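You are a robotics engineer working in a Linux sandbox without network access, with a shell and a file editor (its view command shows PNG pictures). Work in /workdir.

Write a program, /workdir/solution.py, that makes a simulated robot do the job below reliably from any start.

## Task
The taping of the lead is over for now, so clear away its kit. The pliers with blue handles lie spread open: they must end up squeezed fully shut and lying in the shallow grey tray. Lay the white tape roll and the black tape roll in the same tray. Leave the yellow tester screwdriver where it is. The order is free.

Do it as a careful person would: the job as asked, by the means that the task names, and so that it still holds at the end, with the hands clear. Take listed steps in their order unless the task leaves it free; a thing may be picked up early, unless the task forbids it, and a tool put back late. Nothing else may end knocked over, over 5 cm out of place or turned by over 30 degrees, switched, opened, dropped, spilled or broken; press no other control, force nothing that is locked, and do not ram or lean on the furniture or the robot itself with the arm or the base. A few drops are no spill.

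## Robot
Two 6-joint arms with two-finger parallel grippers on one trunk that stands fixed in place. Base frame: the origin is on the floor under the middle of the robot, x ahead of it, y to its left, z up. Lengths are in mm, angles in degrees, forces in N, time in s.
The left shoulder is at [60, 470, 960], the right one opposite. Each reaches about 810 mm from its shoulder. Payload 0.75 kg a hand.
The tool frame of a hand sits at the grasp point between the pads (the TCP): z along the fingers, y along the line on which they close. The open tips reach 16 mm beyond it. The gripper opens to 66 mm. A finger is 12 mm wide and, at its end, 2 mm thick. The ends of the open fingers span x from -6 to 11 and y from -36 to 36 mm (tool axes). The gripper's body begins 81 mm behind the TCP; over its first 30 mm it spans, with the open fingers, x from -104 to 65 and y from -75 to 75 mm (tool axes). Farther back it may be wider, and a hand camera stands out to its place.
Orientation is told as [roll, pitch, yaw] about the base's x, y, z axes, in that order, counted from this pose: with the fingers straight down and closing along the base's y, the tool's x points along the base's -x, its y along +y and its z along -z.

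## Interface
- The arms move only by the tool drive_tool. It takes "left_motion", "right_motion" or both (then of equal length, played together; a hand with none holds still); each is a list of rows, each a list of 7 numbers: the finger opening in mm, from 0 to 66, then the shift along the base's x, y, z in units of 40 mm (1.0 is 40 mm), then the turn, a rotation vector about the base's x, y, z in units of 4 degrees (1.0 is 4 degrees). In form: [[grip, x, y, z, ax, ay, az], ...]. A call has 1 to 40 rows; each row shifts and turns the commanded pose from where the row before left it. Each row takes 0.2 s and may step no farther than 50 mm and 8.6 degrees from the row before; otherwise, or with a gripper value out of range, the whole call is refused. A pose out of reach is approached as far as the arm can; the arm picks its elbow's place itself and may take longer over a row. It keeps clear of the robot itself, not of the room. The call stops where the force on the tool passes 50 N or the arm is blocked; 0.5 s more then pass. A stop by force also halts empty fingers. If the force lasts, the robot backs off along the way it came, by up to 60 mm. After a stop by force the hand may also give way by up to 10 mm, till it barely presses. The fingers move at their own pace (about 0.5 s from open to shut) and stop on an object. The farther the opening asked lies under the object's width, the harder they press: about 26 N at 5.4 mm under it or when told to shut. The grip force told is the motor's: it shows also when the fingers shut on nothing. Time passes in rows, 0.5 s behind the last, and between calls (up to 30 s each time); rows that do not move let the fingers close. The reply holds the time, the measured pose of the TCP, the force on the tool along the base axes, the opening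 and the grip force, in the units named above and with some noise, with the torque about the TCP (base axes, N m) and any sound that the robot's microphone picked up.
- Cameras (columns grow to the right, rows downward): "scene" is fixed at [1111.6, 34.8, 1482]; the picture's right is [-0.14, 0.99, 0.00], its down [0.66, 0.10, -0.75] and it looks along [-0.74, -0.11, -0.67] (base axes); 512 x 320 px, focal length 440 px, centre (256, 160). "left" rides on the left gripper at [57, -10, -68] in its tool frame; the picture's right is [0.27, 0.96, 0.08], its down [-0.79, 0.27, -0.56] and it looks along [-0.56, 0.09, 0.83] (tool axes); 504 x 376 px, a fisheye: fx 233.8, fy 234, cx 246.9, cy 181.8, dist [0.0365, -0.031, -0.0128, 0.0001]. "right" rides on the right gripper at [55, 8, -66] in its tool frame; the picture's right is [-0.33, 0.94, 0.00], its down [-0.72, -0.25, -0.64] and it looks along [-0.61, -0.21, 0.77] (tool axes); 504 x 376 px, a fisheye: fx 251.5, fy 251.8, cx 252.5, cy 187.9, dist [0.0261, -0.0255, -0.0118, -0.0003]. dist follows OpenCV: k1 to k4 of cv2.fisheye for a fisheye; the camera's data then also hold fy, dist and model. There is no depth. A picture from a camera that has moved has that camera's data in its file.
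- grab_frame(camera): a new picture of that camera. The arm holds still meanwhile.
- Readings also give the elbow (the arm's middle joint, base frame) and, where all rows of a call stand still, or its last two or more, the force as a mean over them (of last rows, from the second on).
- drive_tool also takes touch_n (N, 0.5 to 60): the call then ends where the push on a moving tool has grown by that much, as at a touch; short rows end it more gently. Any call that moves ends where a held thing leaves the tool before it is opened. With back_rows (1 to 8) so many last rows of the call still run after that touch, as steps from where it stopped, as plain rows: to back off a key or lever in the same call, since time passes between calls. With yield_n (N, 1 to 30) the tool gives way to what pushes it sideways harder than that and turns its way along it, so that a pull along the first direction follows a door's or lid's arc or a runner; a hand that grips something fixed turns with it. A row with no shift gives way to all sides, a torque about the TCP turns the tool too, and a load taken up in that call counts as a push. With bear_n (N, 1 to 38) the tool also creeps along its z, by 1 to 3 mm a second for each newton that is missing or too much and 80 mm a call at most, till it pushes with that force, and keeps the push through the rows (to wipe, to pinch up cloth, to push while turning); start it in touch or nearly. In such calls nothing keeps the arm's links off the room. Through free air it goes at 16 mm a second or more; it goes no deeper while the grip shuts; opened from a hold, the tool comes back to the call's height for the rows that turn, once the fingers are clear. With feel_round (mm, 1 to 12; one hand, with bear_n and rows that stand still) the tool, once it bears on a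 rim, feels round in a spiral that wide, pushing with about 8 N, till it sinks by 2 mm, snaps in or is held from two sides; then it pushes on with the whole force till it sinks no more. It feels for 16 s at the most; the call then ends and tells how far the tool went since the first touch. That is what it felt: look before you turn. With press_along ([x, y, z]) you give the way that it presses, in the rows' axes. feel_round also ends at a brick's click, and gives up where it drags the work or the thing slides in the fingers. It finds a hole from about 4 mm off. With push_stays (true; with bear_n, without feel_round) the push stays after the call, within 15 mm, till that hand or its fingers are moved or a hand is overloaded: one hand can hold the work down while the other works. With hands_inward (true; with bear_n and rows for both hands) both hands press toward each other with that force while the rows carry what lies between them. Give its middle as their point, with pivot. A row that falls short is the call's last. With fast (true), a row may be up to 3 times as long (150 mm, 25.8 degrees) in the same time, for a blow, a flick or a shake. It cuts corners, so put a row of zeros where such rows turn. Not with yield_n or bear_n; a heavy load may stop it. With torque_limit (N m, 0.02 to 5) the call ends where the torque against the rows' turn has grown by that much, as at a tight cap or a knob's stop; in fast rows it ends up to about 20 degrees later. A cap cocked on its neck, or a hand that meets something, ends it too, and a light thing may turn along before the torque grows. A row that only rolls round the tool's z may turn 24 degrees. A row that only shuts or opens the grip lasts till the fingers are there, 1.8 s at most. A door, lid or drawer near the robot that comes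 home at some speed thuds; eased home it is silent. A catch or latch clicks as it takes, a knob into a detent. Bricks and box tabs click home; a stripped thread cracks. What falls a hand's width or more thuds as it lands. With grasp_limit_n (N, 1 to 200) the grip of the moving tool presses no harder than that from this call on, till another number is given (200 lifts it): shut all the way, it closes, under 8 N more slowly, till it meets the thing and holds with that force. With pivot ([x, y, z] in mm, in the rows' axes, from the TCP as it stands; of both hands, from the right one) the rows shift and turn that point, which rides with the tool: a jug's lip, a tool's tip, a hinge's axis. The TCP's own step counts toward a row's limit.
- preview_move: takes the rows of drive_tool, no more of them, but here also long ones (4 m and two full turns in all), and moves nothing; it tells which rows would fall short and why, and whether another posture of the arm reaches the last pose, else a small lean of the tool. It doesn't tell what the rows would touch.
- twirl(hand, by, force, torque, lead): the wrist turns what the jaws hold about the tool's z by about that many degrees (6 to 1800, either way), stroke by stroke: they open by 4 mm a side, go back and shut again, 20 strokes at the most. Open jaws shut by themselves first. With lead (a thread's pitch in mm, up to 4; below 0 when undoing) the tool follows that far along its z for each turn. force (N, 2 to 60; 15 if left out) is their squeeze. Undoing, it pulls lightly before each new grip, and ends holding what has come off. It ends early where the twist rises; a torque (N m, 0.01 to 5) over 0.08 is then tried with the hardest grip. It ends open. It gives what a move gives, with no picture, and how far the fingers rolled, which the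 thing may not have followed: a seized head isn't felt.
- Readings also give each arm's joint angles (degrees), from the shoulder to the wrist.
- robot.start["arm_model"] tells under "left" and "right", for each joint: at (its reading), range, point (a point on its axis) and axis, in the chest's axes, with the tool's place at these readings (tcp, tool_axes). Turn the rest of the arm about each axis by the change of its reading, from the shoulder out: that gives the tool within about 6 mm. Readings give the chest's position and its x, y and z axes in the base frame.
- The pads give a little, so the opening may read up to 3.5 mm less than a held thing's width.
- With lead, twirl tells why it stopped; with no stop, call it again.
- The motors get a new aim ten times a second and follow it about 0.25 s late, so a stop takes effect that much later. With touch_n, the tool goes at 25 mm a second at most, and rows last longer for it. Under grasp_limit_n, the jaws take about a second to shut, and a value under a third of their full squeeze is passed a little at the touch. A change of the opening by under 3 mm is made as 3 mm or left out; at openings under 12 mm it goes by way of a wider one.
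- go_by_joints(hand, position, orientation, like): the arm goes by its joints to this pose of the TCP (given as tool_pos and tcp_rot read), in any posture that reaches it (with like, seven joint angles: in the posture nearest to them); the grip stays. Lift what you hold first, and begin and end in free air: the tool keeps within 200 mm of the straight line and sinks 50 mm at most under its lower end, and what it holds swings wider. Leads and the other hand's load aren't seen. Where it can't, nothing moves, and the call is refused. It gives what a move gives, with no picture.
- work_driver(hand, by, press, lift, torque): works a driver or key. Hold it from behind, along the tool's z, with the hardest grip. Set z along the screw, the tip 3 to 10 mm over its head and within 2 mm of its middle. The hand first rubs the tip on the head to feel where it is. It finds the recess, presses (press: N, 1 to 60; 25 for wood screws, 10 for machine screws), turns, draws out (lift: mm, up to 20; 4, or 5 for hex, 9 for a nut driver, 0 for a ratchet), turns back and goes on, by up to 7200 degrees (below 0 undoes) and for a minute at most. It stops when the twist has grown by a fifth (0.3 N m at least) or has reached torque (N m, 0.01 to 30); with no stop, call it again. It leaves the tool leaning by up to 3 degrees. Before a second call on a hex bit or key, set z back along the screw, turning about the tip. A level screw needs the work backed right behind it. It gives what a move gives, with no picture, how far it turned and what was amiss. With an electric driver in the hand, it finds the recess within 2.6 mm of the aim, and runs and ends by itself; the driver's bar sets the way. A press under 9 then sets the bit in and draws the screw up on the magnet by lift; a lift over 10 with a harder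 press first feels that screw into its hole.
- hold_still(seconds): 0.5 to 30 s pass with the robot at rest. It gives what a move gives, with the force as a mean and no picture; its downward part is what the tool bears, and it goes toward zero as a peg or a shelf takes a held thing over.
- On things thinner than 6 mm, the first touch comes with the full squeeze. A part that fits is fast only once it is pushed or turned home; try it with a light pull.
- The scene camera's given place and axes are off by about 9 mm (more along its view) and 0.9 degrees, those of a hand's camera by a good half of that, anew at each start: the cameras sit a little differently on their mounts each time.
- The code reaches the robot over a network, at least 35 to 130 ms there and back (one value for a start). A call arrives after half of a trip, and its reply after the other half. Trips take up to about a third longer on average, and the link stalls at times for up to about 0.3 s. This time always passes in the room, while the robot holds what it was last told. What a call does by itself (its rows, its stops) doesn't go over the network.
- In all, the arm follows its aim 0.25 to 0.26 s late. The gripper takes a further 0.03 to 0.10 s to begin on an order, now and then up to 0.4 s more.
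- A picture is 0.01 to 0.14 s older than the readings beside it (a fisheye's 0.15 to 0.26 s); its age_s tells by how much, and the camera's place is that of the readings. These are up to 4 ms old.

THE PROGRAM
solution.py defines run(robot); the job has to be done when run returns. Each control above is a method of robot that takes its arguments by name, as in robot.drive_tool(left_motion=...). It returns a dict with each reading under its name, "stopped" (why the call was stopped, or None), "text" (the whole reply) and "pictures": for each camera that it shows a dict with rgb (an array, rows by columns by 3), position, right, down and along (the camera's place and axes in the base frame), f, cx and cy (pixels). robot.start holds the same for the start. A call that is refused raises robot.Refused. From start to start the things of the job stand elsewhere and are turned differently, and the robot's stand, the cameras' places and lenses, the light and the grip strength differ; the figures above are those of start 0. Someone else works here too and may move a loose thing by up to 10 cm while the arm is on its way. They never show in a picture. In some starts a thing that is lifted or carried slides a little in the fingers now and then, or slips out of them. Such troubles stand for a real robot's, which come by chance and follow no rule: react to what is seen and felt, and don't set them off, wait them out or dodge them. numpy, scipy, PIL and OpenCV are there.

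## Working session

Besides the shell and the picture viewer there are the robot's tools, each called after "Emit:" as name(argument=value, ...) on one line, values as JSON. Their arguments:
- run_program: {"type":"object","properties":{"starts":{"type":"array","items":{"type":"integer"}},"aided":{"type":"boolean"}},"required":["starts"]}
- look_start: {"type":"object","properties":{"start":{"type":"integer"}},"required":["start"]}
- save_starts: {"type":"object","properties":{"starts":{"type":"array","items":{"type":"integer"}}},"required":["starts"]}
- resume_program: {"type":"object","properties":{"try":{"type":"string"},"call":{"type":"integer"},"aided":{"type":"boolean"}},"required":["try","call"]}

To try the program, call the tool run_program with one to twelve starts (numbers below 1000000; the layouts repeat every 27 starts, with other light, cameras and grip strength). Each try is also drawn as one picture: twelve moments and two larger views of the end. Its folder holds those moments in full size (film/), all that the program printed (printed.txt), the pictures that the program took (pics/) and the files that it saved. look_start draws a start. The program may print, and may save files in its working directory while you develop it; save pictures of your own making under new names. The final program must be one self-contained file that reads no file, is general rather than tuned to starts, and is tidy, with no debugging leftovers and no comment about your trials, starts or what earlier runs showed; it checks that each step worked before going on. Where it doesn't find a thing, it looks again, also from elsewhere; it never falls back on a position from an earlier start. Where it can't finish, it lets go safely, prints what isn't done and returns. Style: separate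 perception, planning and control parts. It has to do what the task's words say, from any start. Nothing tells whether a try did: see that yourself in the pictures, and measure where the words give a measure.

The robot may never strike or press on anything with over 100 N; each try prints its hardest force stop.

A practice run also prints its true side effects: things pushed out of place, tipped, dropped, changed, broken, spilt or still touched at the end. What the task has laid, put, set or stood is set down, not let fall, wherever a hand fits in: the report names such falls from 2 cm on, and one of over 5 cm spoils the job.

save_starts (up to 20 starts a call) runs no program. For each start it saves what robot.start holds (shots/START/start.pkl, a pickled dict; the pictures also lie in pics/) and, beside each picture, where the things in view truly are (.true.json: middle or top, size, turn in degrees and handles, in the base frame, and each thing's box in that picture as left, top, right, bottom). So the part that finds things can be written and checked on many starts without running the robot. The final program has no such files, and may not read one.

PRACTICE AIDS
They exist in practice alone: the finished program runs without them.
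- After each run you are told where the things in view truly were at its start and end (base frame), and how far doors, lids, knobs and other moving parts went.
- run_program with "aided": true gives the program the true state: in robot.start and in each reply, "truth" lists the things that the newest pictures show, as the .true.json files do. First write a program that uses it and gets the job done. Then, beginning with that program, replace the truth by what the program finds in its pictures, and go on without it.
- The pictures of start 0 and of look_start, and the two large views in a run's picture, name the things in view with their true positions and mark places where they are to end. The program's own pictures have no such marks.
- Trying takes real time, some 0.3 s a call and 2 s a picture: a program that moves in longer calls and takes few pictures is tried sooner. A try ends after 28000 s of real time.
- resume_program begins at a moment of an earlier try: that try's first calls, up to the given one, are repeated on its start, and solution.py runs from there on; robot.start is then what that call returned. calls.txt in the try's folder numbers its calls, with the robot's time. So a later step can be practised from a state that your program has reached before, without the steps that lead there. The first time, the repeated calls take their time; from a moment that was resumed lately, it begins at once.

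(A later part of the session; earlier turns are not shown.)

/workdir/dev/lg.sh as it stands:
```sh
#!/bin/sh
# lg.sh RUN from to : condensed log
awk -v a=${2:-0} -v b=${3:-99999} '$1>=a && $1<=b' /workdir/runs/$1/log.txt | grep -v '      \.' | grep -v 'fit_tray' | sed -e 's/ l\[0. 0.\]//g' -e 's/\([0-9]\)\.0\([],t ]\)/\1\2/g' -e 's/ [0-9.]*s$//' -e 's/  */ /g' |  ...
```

View /workdir/out/vw.png

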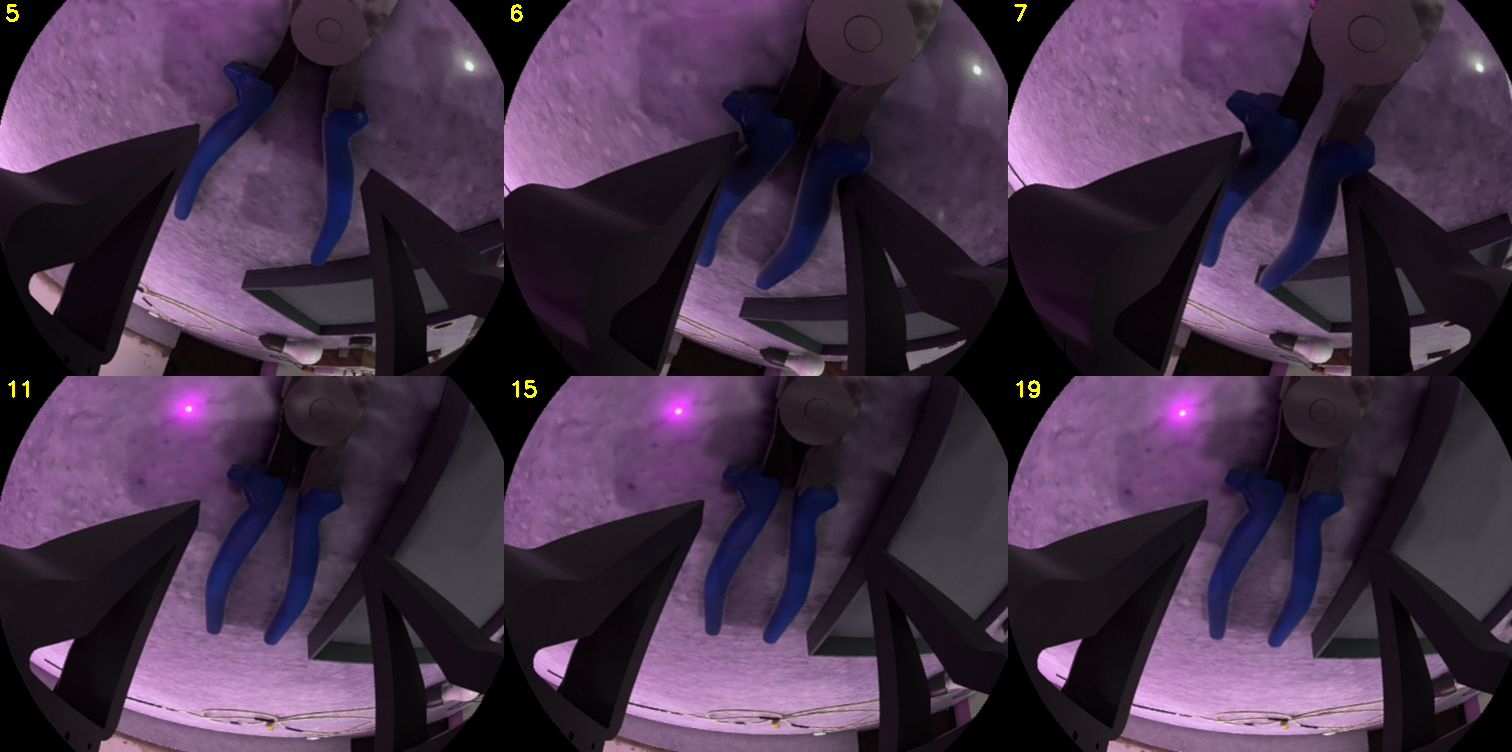

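```bash
cd /workdir && S='s/ [WB]\[[^]]*\]y[-0-9]*t[0-9]*//g;s/ roll\[[^]]*\]y[-0-9]*t[0-9]*//g;s/tray\[.*//;s/fit_thing -> //'; W=250 dev/lg.sh 011_start8 44 75 | sed -e "$S" | grep -E 'LOOK|^ *[0-9.]* <' | cut -c1-130; echo;  W=250 dev/lg.sh 011_start19 56 84 | sed -e "$S" | grep -E 'LOOK|^ *[0-9.]* <|lower' | cut -c1-130|tail -7; echo; W=250 dev/lg.sh 011_start20 200 240 | sed -e "$S" | grep -E 'LOOK|lower' | cut -c1-90; echo; grep -v '      \.' runs/011_start16/log.txt | awk '$1<39 || ($1>90 && $1<150)' | sed 's/  */ /g' | grep -vE 'renew|plan_' | cut -c1-125
```

```text
 46.8 LOOK#6 left [696.2 440.1 780.8] bench 758.0~1 [ 2. -1.8 0.8] 0.4s now-0 pliers[711, 439, 770]y56t0 
 46.8 <pliers [694. 441.7 758. ] y59.3 s1.076 26.7 sc0.00>
 50.3 LOOK#7 left [696.5 440. 818. ] bench 758.2~1.7 [ 2.1 -1.8 0.8] 0.3s now-0 pliers[711, 439, 808]y56t1 
 50.3 <pliers [695.8 437.8 796.6] y53.8 l[-1.3 -1.2] s1.076 5.1 sc0.79>
 57.3 LOOK#8 left [624. 526.2 816.2] bench 758.2~3.4 [ 2.1 -1.8 0.8] 0.3s now-0 pliers[639, 526, 805]y60t2 
 57.3 <pliers [623. 525.3 794.4] y58.5 l[-0.8 -0.9] s1.076 5.4 sc0.80>
 61.2 LOOK#9 left [542. 594.5 821.6] bench 758.2~5 [ 2.1 -1.8 0.8] 0.2s now-0 pliers[557, 595, 810]y64t2 
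 61.2 <pliers [540. 583.8 801.4] y65.5 l[-1. -9.5] s1.076 2.7 sc0.85>
 63.7 LOOK#10 left [539.5 607.7 813.4] bench 758.2~5.8 [ 2.1 -1.8 0.8] 0.2s now-0 pliers[552, 610, 800]y63t12 
 63.7 <pliers [531.3 591.2 803.9] y64.9 l[ 2.1 23.8] s1.076 1.8 sc0.86>
 68.5 LOOK#11 left [539.7 613.6 806.2] bench 758.2~7.3 [ 2.1 -1.8 0.8] 0.2s now-0 pliers[558, 610, 796]y63t11 
 68.5 <pliers [539.4 595.4 788.6] y65.4 l[ -2.5 -18.5] s1.076 -0.2 sc0.90>
 71.8 LOOK#12 left [542.5 617.1 812. ] bench 758.2~8.5 [ 2.1 -1.8 0.8] 0.2s now-0 pliers[556, 618, 799]y61t7 
 71.8 <pliers [539.4 614.3 791.1] y62.8 l[0.8 4.7] s1.076 3 sc0.81>
 74 LOOK#13 left [543.5 603.6 815.7] bench 758.2~9 [ 2.1 -1.8 0.8] 0.2s now-0 pliers[558, 604, 804]y63t3 
 74 <pliers [543.1 601.7 794.3] y63.7 l[ 0.1 -2.1] s1.076 3.6 sc0.83>

 59.6 LOOK#8 right [ 468.5 -206. 744.3] bench 691.3~2.3 [0.2 0.7 1.6] 0.3s now-0 pliers[462, -209, 734]y-76t3 
 59.6 <pliers [ 465.3 -192.1 734.8] y-75.4 l[ 6.2 -1.1] s0.956 0.3 sc0.96>
 65.3 LOOK#9 right [ 417.8 -155.1 743. ] bench 691.4~2.3 [0.3 0.7 1.6] 0.3s now-0 pliers[416, -162, 731]y-28t5 
 65.3 <pliers [ 407. -148.8 728. ] y-27.7 l[6. 0.] s0.956 0.4 sc0.95>
 71.1 LOOK#10 right [ 376.3 -100.3 738.9] bench 690.6~2.1 [-0.1 0.7 1.6] 0.3s now-0 pliers[382, -105, 727]y25t4 
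 71.1 <pliers [ 364.1 -105.2 725.7] y25.2 l[3.6 2.6] s0.956 -0 sc0.96>
 81.4 lower right [375.7 -92.4 704.5] -> 9.2

 203.1 LOOK#27 left [465.3 76.5 772.5] bench 720.9~1.5 [-6.3 1.9 3.7] 0.3s now0 pliers[404
 207.6 LOOK#28 left [438.1 -22. 774.2] bench 716.4~1.6 [-5.5 2.7 3.1] 0.3s now0 pliers[404
 213.1 LOOK#29 left [ 358. -104.7 774.2] bench 716.4~5.1 [-5.5 2.7 3.1] 0.3s now0 pliers[4
 229.7 lower left [ 367.6 -105.8 738.4] -> -8.4
 238.4 LOOK#30 left [364.7 -58.3 885.9] bench 710.5~3.9 [-5.1 2.8 3. ] 0.3s now0 pliers[40

 0.0 find_tray [324. 9.2 719.1] 550.0 -> None 1.5s
 13.6 find_tray [324. 9.2 719.1] 550.0 -> <tray [863.5 698. 719.1] y177.3 [213.9 155.6] sc0.54 n4> 1.3s
 21.2 LOOK#0 left [265.7 27.1 937.4] bench 702.4~5.5 [-2.3 0.6 1.4] 0.3s now25.0 pliers[296.0, -311.0, 704.0]y-78.0t0 W[353.0
 23.5 LOOK#1 left [332.7 62.1 932.5] bench 702.4~5.5 [-2.5 0.3 1.5] 0.3s now25.0 pliers[296.0, -311.0, 704.0]y-78.0t0 W[353.0
 23.5 find_tray [324. 9.2 702.4] 150.0 -> <tray [379.4 80.1 702.4] y72.1 [185.2 219.6] sc0.82 n4> 0.7s
 23.5 fit_tray -> <tray [379.2 80.2 702.4] y72.2 [184.9 220.5] sc0.90 n4> 0.1s
 23.5 find_thing pliers [379.2 80.2 702.4] 480.0 -> (<pliers [ 307.9 -306.5 702.4] y294.1 l[0. 0.] s0.962 24.8 sc0.97> <plier
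 35.5 LOOK#2 right [ 280.3 -358.1 928.6] bench 696.4~5.5 [-0.8 1.4 1.9] 0.3s now25.0 pliers[296.0, -311.0, 704.0]y-78.0t0 W[3
 35.5 fit_tray -> <tray [375.8 79.8 696.4] y71.9 [184.9 220.5] sc0.00 n1> 0.1s
 35.5 find_thing pliers [ 307.9 -306.5 696.4] 150.0 -> (<pliers [ 307.9 -290.3 696.4] y295.3 l[0. 0.] s0.974 24.9 sc0.98> <pl
 35.5 fit_thing -> <pliers [ 308. -290.3 696.4] y295.3 l[0. 0.] s0.974 24.9 sc0.98> 0.1s
 95.1 lower right [363.2 71.9 716.1] -> 5.3 0.0s
 103.4 LOOK#11 right [348.7 33.3 867.7] bench 695.8~4.3 [-1.5 0.7 1. ] 0.4s now0.0 pliers[377.0, 61.0, 707.0]y17.0t0 W[353.0,
 103.4 fit_tray -> <tray [375. 84.5 695.8] y72.0 [184.9 220.5] sc0.80 n4> 0.1s
 103.4 fit_thing -> <pliers [358.7 72.4 698.8] y16.3 l[0. 0.] s0.994 -0.2 sc0.97> 0.1s
 103.4 check_tray right -> None 0.6s
 103.4 stow pliers -> None 10.3s
 103.4 find_thing white roll [375. 84.5 695.8] 480.0 -> () 0.6s
 111.7 find_thing white roll [375. 84.5 695.8] 480.0 -> (<white roll [767.8 566.7 695.8] y0.0 l[0. 0.] s0.950 0.0 sc0.61>) 0.
 117.1 LOOK#12 left [645.7 515.4 919. ] bench 702.4~15.8 [-2.5 0.3 1.5] 0.2s now0.0 pliers[377.0, 61.0, 707.0]y17.0t0 B[387.0
 117.1 fit_tray -> <tray [375. 84.5 702.4] y72.0 [184.9 220.5] sc0.00 n0> 0.0s
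 117.1 find_thing white roll [767.8 566.7 702.4] 150.0 -> (<white roll [852.9 475. 702.4] y0.0 l[0. 0.] s1.156 0.0 sc0.80>) 0
 117.1 fit_thing -> <white roll [852.8 475. 702.4] y0.0 l[0. 0.] s1.158 0.0 sc0.80> 0.0s
 119.8 LOOK#13 left [688.5 500.5 871.5] bench 693.3~4.1 [-1.9 -1.4 1.9] 0.3s now0.0 pliers[377.0, 61.0, 707.0]y17.0t0 B[387.0
 119.8 fit_tray -> <tray [375. 84.5 693.3] y72.0 [184.9 220.5] sc0.00 n0> 0.0s
 119.8 fit_thing -> <white roll [852.1 475.3 693.3] y0.0 l[0. 0.] s1.171 0.0 sc0.20> 0.0s
 119.8 find_thing white roll [852.8 475. 693.3] 150.0 -> (<white roll [873. 479.3 693.3] y0.0 l[0. 0.] s1.187 0.0 sc0.67>) 0.
 119.8 fit_thing -> <white roll [872.8 479.2 693.3] y0.0 l[0. 0.] s1.194 0.0 sc0.67> 0.0s
 127.5 LOOK#14 left [319.7 107.3 918.4] bench 693.3~14.3 [-1.9 -1.4 1.9] 0.2s now0.0 pliers[377.0, 61.0, 707.0]y17.0t0 W[353.
 127.5 fit_tray -> <tray [379.3 84.6 693.3] y72.7 [184.9 220.5] sc0.84 n4> 0.1s
 127.5 fit_thing -> <white roll [852.8 475. 693.3] y0.0 l[0. 0.] s1.158 0.0 sc0.00> 0.0s
 127.5 find_thing white roll [375. 84.5 693.3] 150.0 -> () 0.5s
 130.1 LOOK#15 left [373.7 137.8 927.9] bench 698.5~5.4 [-1.9 -1.5 1.8] 0.3s now0.0 pliers[377.0, 61.0, 707.0]y17.0t0 W[353.0
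 130.1 fit_tray -> <tray [380.6 84.2 698.5] y72.7 [184.9 220.5] sc0.74 n4> 0.1s
 130.1 fit_thing -> <white roll [870.9 465.5 698.5] y0.0 l[0. 0.] s1.056 0.0 sc0.31> 0.1s
 130.1 find_thing white roll [375. 84.5 698.5] 150.0 -> (<white roll [457.4 -26.4 698.5] y0.0 l[0. 0.] s0.907 0.0 sc0.44>) 0.
 130.1 fit_thing -> <white roll [456.1 -25. 701.5] y0.0 l[0. 0.] s0.883 0.0 sc0.45> 0.1s
 134.1 LOOK#16 left [525.2 125.5 928.8] bench 698.6~5.2 [-2.5 -0.5 1.3] 0.3s now0.0 pliers[377.0, 61.0, 707.0]y17.0t0 B[387.0
 134.1 fit_tray -> <tray [380.9 82. 698.6] y72.3 [184.9 220.5] sc0.79 n2> 0.1s
 134.1 fit_thing -> <white roll [835.5 470. 698.6] y0.0 l[0. 0.] s1.676 0.0 sc0.00> 0.1s
 134.1 find_thing white roll [645. 84.5 698.6] 150.0 -> (<white roll [648.3 148.5 698.6] y0.0 l[0. 0.] s1.189 0.0 sc0.49>) 0.
 134.1 fit_thing -> <white roll [648.2 148.5 698.6] y0.0 l[0. 0.] s1.193 0.0 sc0.49> 0.0s
 136.9 LOOK#17 left [560. 175.2 927.7] bench 699.2~5.2 [-2.6 -0.6 1.3] 0.4s now0.0 pliers[377.0, 61.0, 707.0]y17.0t0 B[387.0,
 136.9 fit_tray -> <tray [381.4 82.2 699.2] y72.3 [184.9 220.5] sc0.00 n1> 0.1s
 136.9 fit_thing -> <white roll [863.4 477.7 699.2] y0.0 l[0. 0.] s0.809 0.0 sc0.32> 0.1s
 136.9 find_thing white roll [645. 84.5 699.2] 150.0 -> (<white roll [647.6 148.1 699.2] y0.0 l[0. 0.] s1.152 0.0 sc0.47>) 0.
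 136.9 fit_thing -> <white roll [647.6 148.1 699.2] y0.0 l[0. 0.] s1.154 0.0 sc0.47> 0.0s
 140.2 LOOK#18 left [514. 260.4 929.2] bench 698.9~5.5 [-2.2 -1. 1.4] 0.4s now0.0 pliers[377.0, 61.0, 707.0]y17.0t0 W[353.0, 
 140.2 fit_tray -> <tray [380.4 84. 698.9] y72.2 [184.9 220.5] sc0.86 n3> 0.1s
 140.2 fit_thing -> <white roll [852.8 475. 698.9] y0.0 l[0. 0.] s1.158 0.0 sc0.00> 0.0s
 140.2 find_thing white roll [565.9 275.4 698.9] 150.0 -> () 0.6s
 143.3 LOOK#19 left [537.7 321.5 928.4] bench 699.3~5.4 [-1.9 -1.3 1.6] 0.4s now0.0 pliers[377.0, 61.0, 707.0]y17.0t0 W[353.0
 143.3 fit_tray -> <tray [380.9 83.4 699.3] y72.5 [184.9 220.5] sc0.81 n2> 0.1s
 143.3 fit_thing -> <white roll [852.8 475. 699.3] y0.0 l[0. 0.] s1.158 0.0 sc0.00> 0.0s
 143.3 find_thing white roll [565.9 275.4 699.3] 150.0 -> () 0.5s
 147.7 LOOK#20 left [321.7 342.8 938.3] bench 698.8~5.6 [-2.1 -1.2 1.8] 0.4s now0.0 pliers[377.0, 61.0, 707.0]y17.0t0 W[353.0
 147.7 fit_tray -> <tray [381.5 84.4 698.8] y72.6 [184.9 220.5] sc0.70 n3> 0.1s
 147.7 fit_thing -> <white roll [852.8 475. 698.8] y0.0 l[0. 0.] s1.158 0.0 sc0.00> 0.0s
 147.7 find_thing white roll [375. 354.5 698.8] 150.0 -> (<white roll [353.2 254.4 698.8] y0.0 l[0. 0.] s0.912 0.0 sc0.95>) 0
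 147.7 fit_thing -> <white roll [353.2 254.4 698.8] y0.0 l[0. 0.] s0.912 0.0 sc0.95> 0.0s
```

```bash
cd /workdir && wc -l src/*.py && cat src/a_head.py src/b_view.py src/c_bench.py
```

```text
   67 src/a_head.py
  185 src/b_view.py
  149 src/c_bench.py
  443 src/d_things.py
  354 src/e_plan.py
  172 src/f_control.py
  275 src/g_job.py
 1645 total
"""Clear away the taping kit: squeeze the pliers shut, lay them and both tape rolls in the tray.

The file has four parts: perception (pictures to things), planning (things to hand poses),
control (hand poses to robot calls) and the job that ties them together.
Lengths are in mm, angles in degrees, forces in N, all in the base frame unless told otherwise.
"""
from copy import copy
from dataclasses import dataclass, replace
from itertools import combinations, product

import cv2
import numpy as np
from scipy import ndimage
from scipy.optimize import least_squares
from scipy.spatial import cKDTree
from scipy.spatial.transform import Rotation

HANDS = ("left", "right")
UP = np.array([0.0, 0.0, 1.0])
FINGERS_DOWN = np.diag([-1.0, 1.0, -1.0])
FULL_OPENING = 66.0
TIP_REACH = 16.0


def turn(axis, angle):
    """Rotation matrix (or a stack of them) about the axis 'x', 'y' or 'z'."""
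    angle = np.radians(angle)
    i = "xyz".index(axis)
    j, k = (i + 1) % 3, (i + 2) % 3
    matrix = np.zeros(np.shape(angle) + (3, 3))
    matrix[..., i, i] = 1.0
    matrix[..., j, j] = matrix[..., k, k] = np.cos(angle)
    matrix[..., k, j] = np.sin(angle)
    matrix[..., j, k] = -np.sin(angle)
    return matrix


def from_rotvec(vector):
    return Rotation.from_rotvec(vector, degrees=True).as_matrix()


def to_rotvec(matrix):
    return Rotation.from_matrix(matrix).as_rotvec(degrees=True)


def wrap(angle, period=360.0):
    return (angle + period / 2) % period - period / 2


def length(vector):
    return np.linalg.norm(vector, axis=-1)


def bearing(vector):
    return np.degrees(np.arctan2(vector[..., 1], vector[..., 0]))


def heading(angle):
    """Level unit vector (x, y) at this bearing."""
    return np.stack([np.cos(np.radians(angle)), np.sin(np.radians(angle))], axis=-1)


def at_height(xy, z):
    xy = np.asarray(xy, float)[..., :2]
    return np.concatenate([xy, np.broadcast_to(z, xy.shape[:-1])[..., None]], axis=-1)


# ======================================================================================
# Perception
# ======================================================================================

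LENS_LIMIT = 1.02   # radians off its axis to which a fisheye's picture is usable
UNIT_BALL = np.array([turn("z", a) @ turn("y", b)[0] for a, b in product(range(0, 360, 30), range(-90, 91, 30))])


class View:
    """A picture, the camera that took it, and a mask of the pixels that the robot leaves clear.

    The camera's told orientation errs by a small turn about the pivot.
    """

    def __init__(self, picture):
        self.position = self.pivot = np.array(picture["position"], float)
        self.axes = np.array([picture[name] for name in ("right", "down", "along")], float)
        self.focal = np.array([picture["f"], picture.get("fy", picture["f"])], float)
        self.centre = np.array([picture["cx"], picture["cy"]], float)
        self.dist = picture["dist"] if picture.get("model") == "fisheye" else None
        rgb = cv2.GaussianBlur(np.asarray(picture["rgb"], np.float32), (0, 0), 0.6)
        self.light = np.log(rgb.mean(axis=2) + 10.0)
        self.blue = (rgb[..., 2] - rgb[..., :2].max(axis=2)) / (rgb[..., 2] + 15.0)
        self.clear = np.ones(self.light.shape, np.float32)
        if self.dist is not None:
            rows, columns = np.indices(self.light.shape)
            off_axis = length((np.stack([columns, rows], axis=-1) - self.centre) / self.focal)
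            self.clear[off_axis > LENS_LIMIT] = 0.0

    def project(self, points):
        local = (points - self.position) @ self.axes.T
        if self.dist is None:
            gain = 1.0 / np.maximum(local[..., 2], 1.0)
        else:
            aside = length(local[..., :2]) + 1e-9
            angle = np.arctan2(aside, local[..., 2])
            square = np.minimum(angle, 1.2) ** 2
            gain = angle * np.polyval([*self.dist[::-1], 1.0], square) / aside
        return local[..., :2] * gain[..., None] * self.focal + self.centre

    def pixel_size(self, point):
        """Width that one pixel covers at this point."""
        return length(point - self.position) / self.focal[0]

    def sees(self, points):
        return sample(self.clear, self.project(points)) > 0.99

    def hide_hull(self, points):
        pixels = np.clip(self.project(points), -2000, 2000).astype(np.int32)
        cv2.fillConvexPoly(self.clear, cv2.convexHull(pixels), 0.0)

    def without(self, centres, radii):
        """This view with all that lies behind these balls out of sight."""
        view = copy(self)
        view.clear = self.clear.copy()
        for centre, radius in zip(centres, np.broadcast_to(radii, len(centres))):
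            if (centre - self.position) @ self.axes[2] > radius:
                view.hide_hull(centre + radius * UNIT_BALL)
        return view


def sample(image, pixels):
    """The image's values at sub-pixel places; 0 outside it."""
    places = np.reshape(pixels, (-1, 2))[:, ::-1].T
    return ndimage.map_coordinates(image, places, order=1).reshape(np.shape(pixels)[:-1])


def level_grid(middle, reach, step, z):
    """A square of points on a level plane; columns run along x and rows along y."""
    ticks = np.arange(-reach, reach + step / 2, step)
    return at_height(np.stack(np.meshgrid(middle[0] + ticks, middle[1] + ticks), axis=-1), z)


def strokes(start, end, count):
    """Short pieces of an edge, as pairs of points. Its dark side lies to the left of its way."""
    shares = (np.arange(count)[:, None] + np.array([0.5, 0.6])) / count
    return np.asarray(start) + shares[..., None] * (np.asarray(end) - np.asarray(start))


def seek_edges(view, pieces, search):
    """For each piece: the image normal, the nearby dark-to-light edge, its strength, if in sight."""
    pixels = view.project(pieces)
    way = pixels[:, 1] - pixels[:, 0]
    normal = np.stack([-way[:, 1], way[:, 0]], axis=-1) / (length(way)[:, None] + 1e-9)
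    offsets = np.arange(-search - 1.5, search + 1.6, 0.5)
    line = pixels[:, :1] + offsets[:, None] * normal[:, None]
    light, clear = sample(view.light, line), sample(view.clear, line) > 0.99
    rise = (light[:, 6:] + light[:, 4:-2] - light[:, 2:-4] - light[:, :-6]) / 2
    rise *= clear[:, 6:] & clear[:, :-6]
    offsets = offsets[3:-3]
    best = np.argmax(rise * (1.0 - 0.5 * (offsets / search) ** 2), axis=1)
    edge = pixels[:, 0] + offsets[best, None] * normal
    return normal, edge, rise[np.arange(len(best)), best], clear[:, clear.shape[1] // 2]


def fit_outline(views, outline, start, spread, searches):
    """Fit the values of outline(values, view) to the edges in the views, seeking so many mm wide.

    Returns the values and, for each piece of the outline, if it is in sight and if it lies on an edge.
    """
    start = np.asarray(start, float)
    values = start
    for search in searches:
        targets = []
        for view in views:
            pieces = outline(values, view)
            pixels = np.clip(round(search / view.pixel_size(pieces.mean(axis=(0, 1)))), 2, 40)
            normal, edge, strength, _ = seek_edges(view, pieces, pixels)
            targets.append((view, normal, edge, np.clip((strength - 0.05) / 0.2, 0, 1), max(0.7, pixels / 4)))

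        def misfit(trial):
            parts = [(trial - start) / spread]
            for view, normal, edge, weight, slack in targets:
                miss = np.sum((view.project(outline(trial, view)[:, 0]) - edge) * normal, axis=1)
                parts.append(weight * slack * np.arctan(miss / slack))
            return np.concatenate(parts)

        values = least_squares(misfit, values, x_scale=spread, max_nfev=12).x
    found = [seek_edges(view, outline(values, view), 1.5)[2:] for view in views]
    strength, in_sight = (np.array(part) for part in zip(*found))
    return values, in_sight.any(axis=0), np.any(in_sight & (strength > 0.12), axis=0)


# ---- The hand's own fingers -----------------------------------------------------------

# A finger's outline as its camera sees it: tool x, distance outward from the pad, tool z.
FINGER_OUTLINE = np.array([[14.5, 16.7, -16.0], [8.0, 3.1, 16.2], [7.7, 0.0, 16.0],
                           [-1.0, 0.0, 15.7], [-12.5, 3.2, -16.0]])
# A finger's cross sections: tool z, half width along x, thickness.
FINGER_SECTIONS = np.array([[16.0, 6.0, 3.0], [8.0, 7.5, 7.0], [0.0, 9.0, 10.5], [-8.0, 11.0, 14.0],
                            [-18.0, 13.5, 19.0], [-30.0, 16.0, 28.0], [-42.0, 19.0, 42.0],
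                            [-70.0, 22.0, 42.0]])
PAD_MIDDLE = 2.5    # tool x of the pads' middle line


def finger_corners(opening, side, margin=0.0):
    """Points on the four long edges of one finger, in the tool frame."""
    return np.array([[PAD_MIDDLE + along * (half + margin), side * (opening / 2 + out), z + margin]
                     for z, half, thickness in FINGER_SECTIONS
                     for along in (-1, 1) for out in (-margin, thickness + margin)])


def finger_strokes(opening):
    pieces = []
    for side in (-1, 1):
        corners = (FINGER_OUTLINE + [0.0, opening / 2, 0.0]) * [1, side, 1]
        for first, count in ((0, 14), (2, 6), (3, 12)):
            pieces.append(strokes(*corners[first:first + 2][::side], count))
    return np.concatenate(pieces)


class HandView(View):
    """A hand camera's picture; seat and seat_axes tell how that camera sits in the tool frame."""

    def __init__(self, picture, seat, seat_axes, opening):
        super().__init__(picture)
        self.seat, self.seat_axes, self.opening = seat, seat_axes, opening
        self.rotation = self.read_rotation = self.axes.T @ seat_axes
        self.tcp = self.pivot = self.position - self.rotation @ seat
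        self.features = self.bench = None

    def set_pose(self, mount, skew, shift=0.0):
        """Correct the camera's seat on the tool by mount and the tool's orientation by skew."""
        self.rotation = from_rotvec(skew) @ self.read_rotation
        self.position = self.tcp + shift + self.rotation @ (self.seat + mount)
        self.axes = self.seat_axes @ self.rotation.T

    def hide_fingers(self):
        for side in (-1, 1):
            self.hide_hull(self.tcp + finger_corners(self.opening, side, 1.5) @ self.rotation.T)


def measure_mount(view):
    """How far a hand camera sits from its told place, by its view of the fingers; with a score."""
    pieces = finger_strokes(view.opening)

    def outline(mount, _):
        return view.tcp + (pieces - mount) @ view.rotation.T

    fits = [fit_outline([view], outline, [x, y, 0.0], np.full(3, 6.0), (5.5, 3.5, 1.7, 1.0))
            for x, y in product((0, -7, 7, -14, 14), (0, -7, 7))]
    mount, _, on_edge = max(fits, key=lambda fit: fit[2].mean())
    return mount, on_edge.mean()


# ---- The bench, known by its speckles -------------------------------------------------

def top_view(view, channel, grid):
    """A channel as it looks on the grid, and where that is in sight; the rest is filled smoothly."""
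    pixels = view.project(grid)
    values, seen = sample(channel, pixels), sample(view.clear, pixels) > 0.99
    usual = np.median(values[seen]) if seen.any() else 0.0
    fill = (blurred(values * seen, 12) + 1e-4 * usual) / (blurred(seen, 12) + 1e-4)
    return np.where(seen, values, fill), seen


def blurred(image, sigma):
    return cv2.GaussianBlur(image.astype(np.float32), (0, 0), sigma)


def speckles(view, bench):
    """Marks on the bench: their places, their rays in the camera's axes, and their descriptors."""
    height = view.position[2] - bench
    step = height / 230
    grid = level_grid(view.position + 0.8 * height * view.axes[2], 1.2 * height, step, bench)
    light, seen = top_view(view, view.light, grid)
    grain = np.clip(128 + 800 * (blurred(light, 0.8) - blurred(light, 6)), 0, 255).astype(np.uint8)
    sift = cv2.SIFT_create(2500, contrastThreshold=0.01)
    found = sift.detect(grain, cv2.erode(seen.astype(np.uint8), np.ones((13, 13))))
    upright = [cv2.KeyPoint(*mark.pt, mark.size, 0, mark.response, mark.octave)
               for mark in {mark.pt: mark for mark in found}.values()]
    if len(upright) < 20:
        return None
    marks, descriptors = sift.compute(grain, upright)
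    places = at_height(grid[0, 0, :2] + step * np.array([mark.pt for mark in marks]), bench)
    return places, (places - view.position) @ view.axes.T, descriptors


def shared_speckles(first, second):
    """The rays of the marks that two views have in common; None if they are too few."""
    if first.features is None or second.features is None:
        return None
    (places_a, rays_a, looks_a), (places_b, rays_b, looks_b) = first.features, second.features
    matches = [(best.queryIdx, best.trainIdx) for best, rival in cv2.BFMatcher().knnMatch(looks_a, looks_b, 2)
               if best.distance < 0.8 * rival.distance
               and length(places_a[best.queryIdx] - places_b[best.trainIdx]) < 70]
    if len(matches) < 20:
        return None
    a, b = np.array(matches).T
    tolerance = 1.2 * max(view.pixel_size(places_a[a].mean(axis=0)) for view in (first, second))
    _, agree = cv2.findHomography(places_a[a, :2], places_b[b, :2], cv2.RANSAC, tolerance)
    kept = np.flatnonzero(agree)
    if len(kept) < 20:
        return None
    kept = kept[::1 + len(kept) // 80]
    return rays_a[a[kept]], rays_b[b[kept]]


def posture_change(first, second):
    """A measure, in mm, of how far the arm has moved between two views."""
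    return length(first.tcp - second.tcp) + 5 * length(to_rotvec(first.read_rotation @ second.read_rotation.T))


class HandEye:
    """What one hand's pictures tell of its camera's mount, its true orientation and the bench's height.

    The arm's readings drift with its posture, so the last two are found anew with every picture.
    """

    SKEW_DRIFT, PLACE_DRIFT = 0.003, 0.012      # for each mm of posture change

    def __init__(self, picture, tcp, rotation, bench):
        first = View(picture)
        self.seat, self.seat_axes = (first.position - tcp) @ rotation, first.axes @ rotation
        self.mount, self.mount_score = np.zeros(3), 0.0
        self.skew, self.skew_doubt = np.zeros(3), 3.0
        self.bench, self.bench_doubt = bench, 60.0
        self.views, self.links = [], []

    @property
    def knows_bench(self):
        return self.bench_doubt < 9.0

    def take_in(self, picture, opening, load=None):
        """Refine the calibration with a new picture; returns its view, with the pose corrected."""
        view = HandView(picture, self.seat, self.seat_axes, opening)
        if self.mount_score < 0.9 and view.opening > FULL_OPENING - 2:
            mount, score = measure_mount(view)
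            if score > max(self.mount_score, 0.7):
                self.mount, self.mount_score = mount, score
        view.set_pose(self.mount, self.skew)
        view.hide_fingers()
        view.features = speckles(view.without(*load.hull()) if load else view, self.bench)
        change = posture_change(self.views[-1], view) if self.views else 0.0
        self.skew_doubt += self.SKEW_DRIFT * change
        self.bench_doubt += self.PLACE_DRIFT * change
        self.views = [old for old in self.views if 20 < length(old.position - view.position) < 300][-3:] + [view]
        self.links = [link for link in self.links if link[0] in self.views and link[1] in self.views]
        offered = [(old, view, shared_speckles(old, view)) for old in self.views[:-1]]
        sound = [link for link in offered if link[2] is not None and self._adjust([link])[2] < 25]
        self.links += sound
        bench, skew, _ = self._adjust(self.links)
        if sound:
            self.skew, self.skew_doubt = skew, 0.7
            self.bench, self.bench_doubt = bench, 0.018 * (view.position[2] - bench)
        view.set_pose(self.mount, self.skew)
        view.bench = self.bench
        return view

    def _adjust(self, links):
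        """Turn and shift the views, and lift the bench, till the shared marks fall together.

        Returns the bench's height, the newest view's skew, and how unlikely the outcome is.
        """
        views = self.views
        changes = np.array([posture_change(a, b) for a, b in zip(views, views[1:])])[:, None]

        def on_bench(view, rays, bench):
            rays = rays @ view.axes
            return view.position + rays * (bench - view.position[2]) / rays[:, 2:]

        def misfit(values):
            bench, (skews, shifts) = values[0], values[1:].reshape(2, -1, 3)
            for view, skew, shift in zip(views, skews, shifts):
                view.set_pose(self.mount, skew, shift)
            parts = [(bench - self.bench) / self.bench_doubt, (skews[-1] - self.skew) / self.skew_doubt,
                     shifts[-1] / 0.05, np.diff(shifts, axis=0) / (0.3 + self.PLACE_DRIFT * changes),
                     np.diff(skews, axis=0) / (0.15 + self.SKEW_DRIFT * changes)]
            for first, second, rays in links:
                a, b = on_bench(first, rays[0], bench), on_bench(second, rays[1], bench)
                parts.append(np.arcsinh((a - b)[:, :2] / np.hypot(first.pixel_size(a), second.pixel_size(b))[:, None]))
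            return np.concatenate([np.ravel(part) for part in parts])

        start = np.r_[self.bench, np.tile(self.skew, len(views)), np.zeros(3 * len(views))]
        values = least_squares(misfit, start, max_nfev=40).x
        rest = misfit(values)
        return values[0], values[1:].reshape(2, -1, 3)[0, -1], rest @ rest - 0.15 * len(rest)


def bare_bench(views, grid):
    """Where on the grid two views show the same speckles, and where two views could have."""
    bare, compared = np.zeros((2,) + grid.shape[:2], bool)
    grains = []
    for view in views:
        light, seen = top_view(view, view.light, grid)
        steep = view.position[2] - grid[..., 2] > 0.5 * length(view.position - grid)
        grains.append((blurred(light, 0.7) - blurred(light, 2.5), ndimage.binary_erosion(seen, iterations=2) & steep))
    for (a, seen_a), (b, seen_b) in combinations(grains, 2):
        power = np.sqrt(blurred(a * a, 3) * blurred(b * b, 3))
        compared |= seen_a & seen_b
        bare |= seen_a & seen_b & (blurred(a * b, 3) > 0.55 * power) & (power < 0.07 ** 2)
    return bare, compared
```

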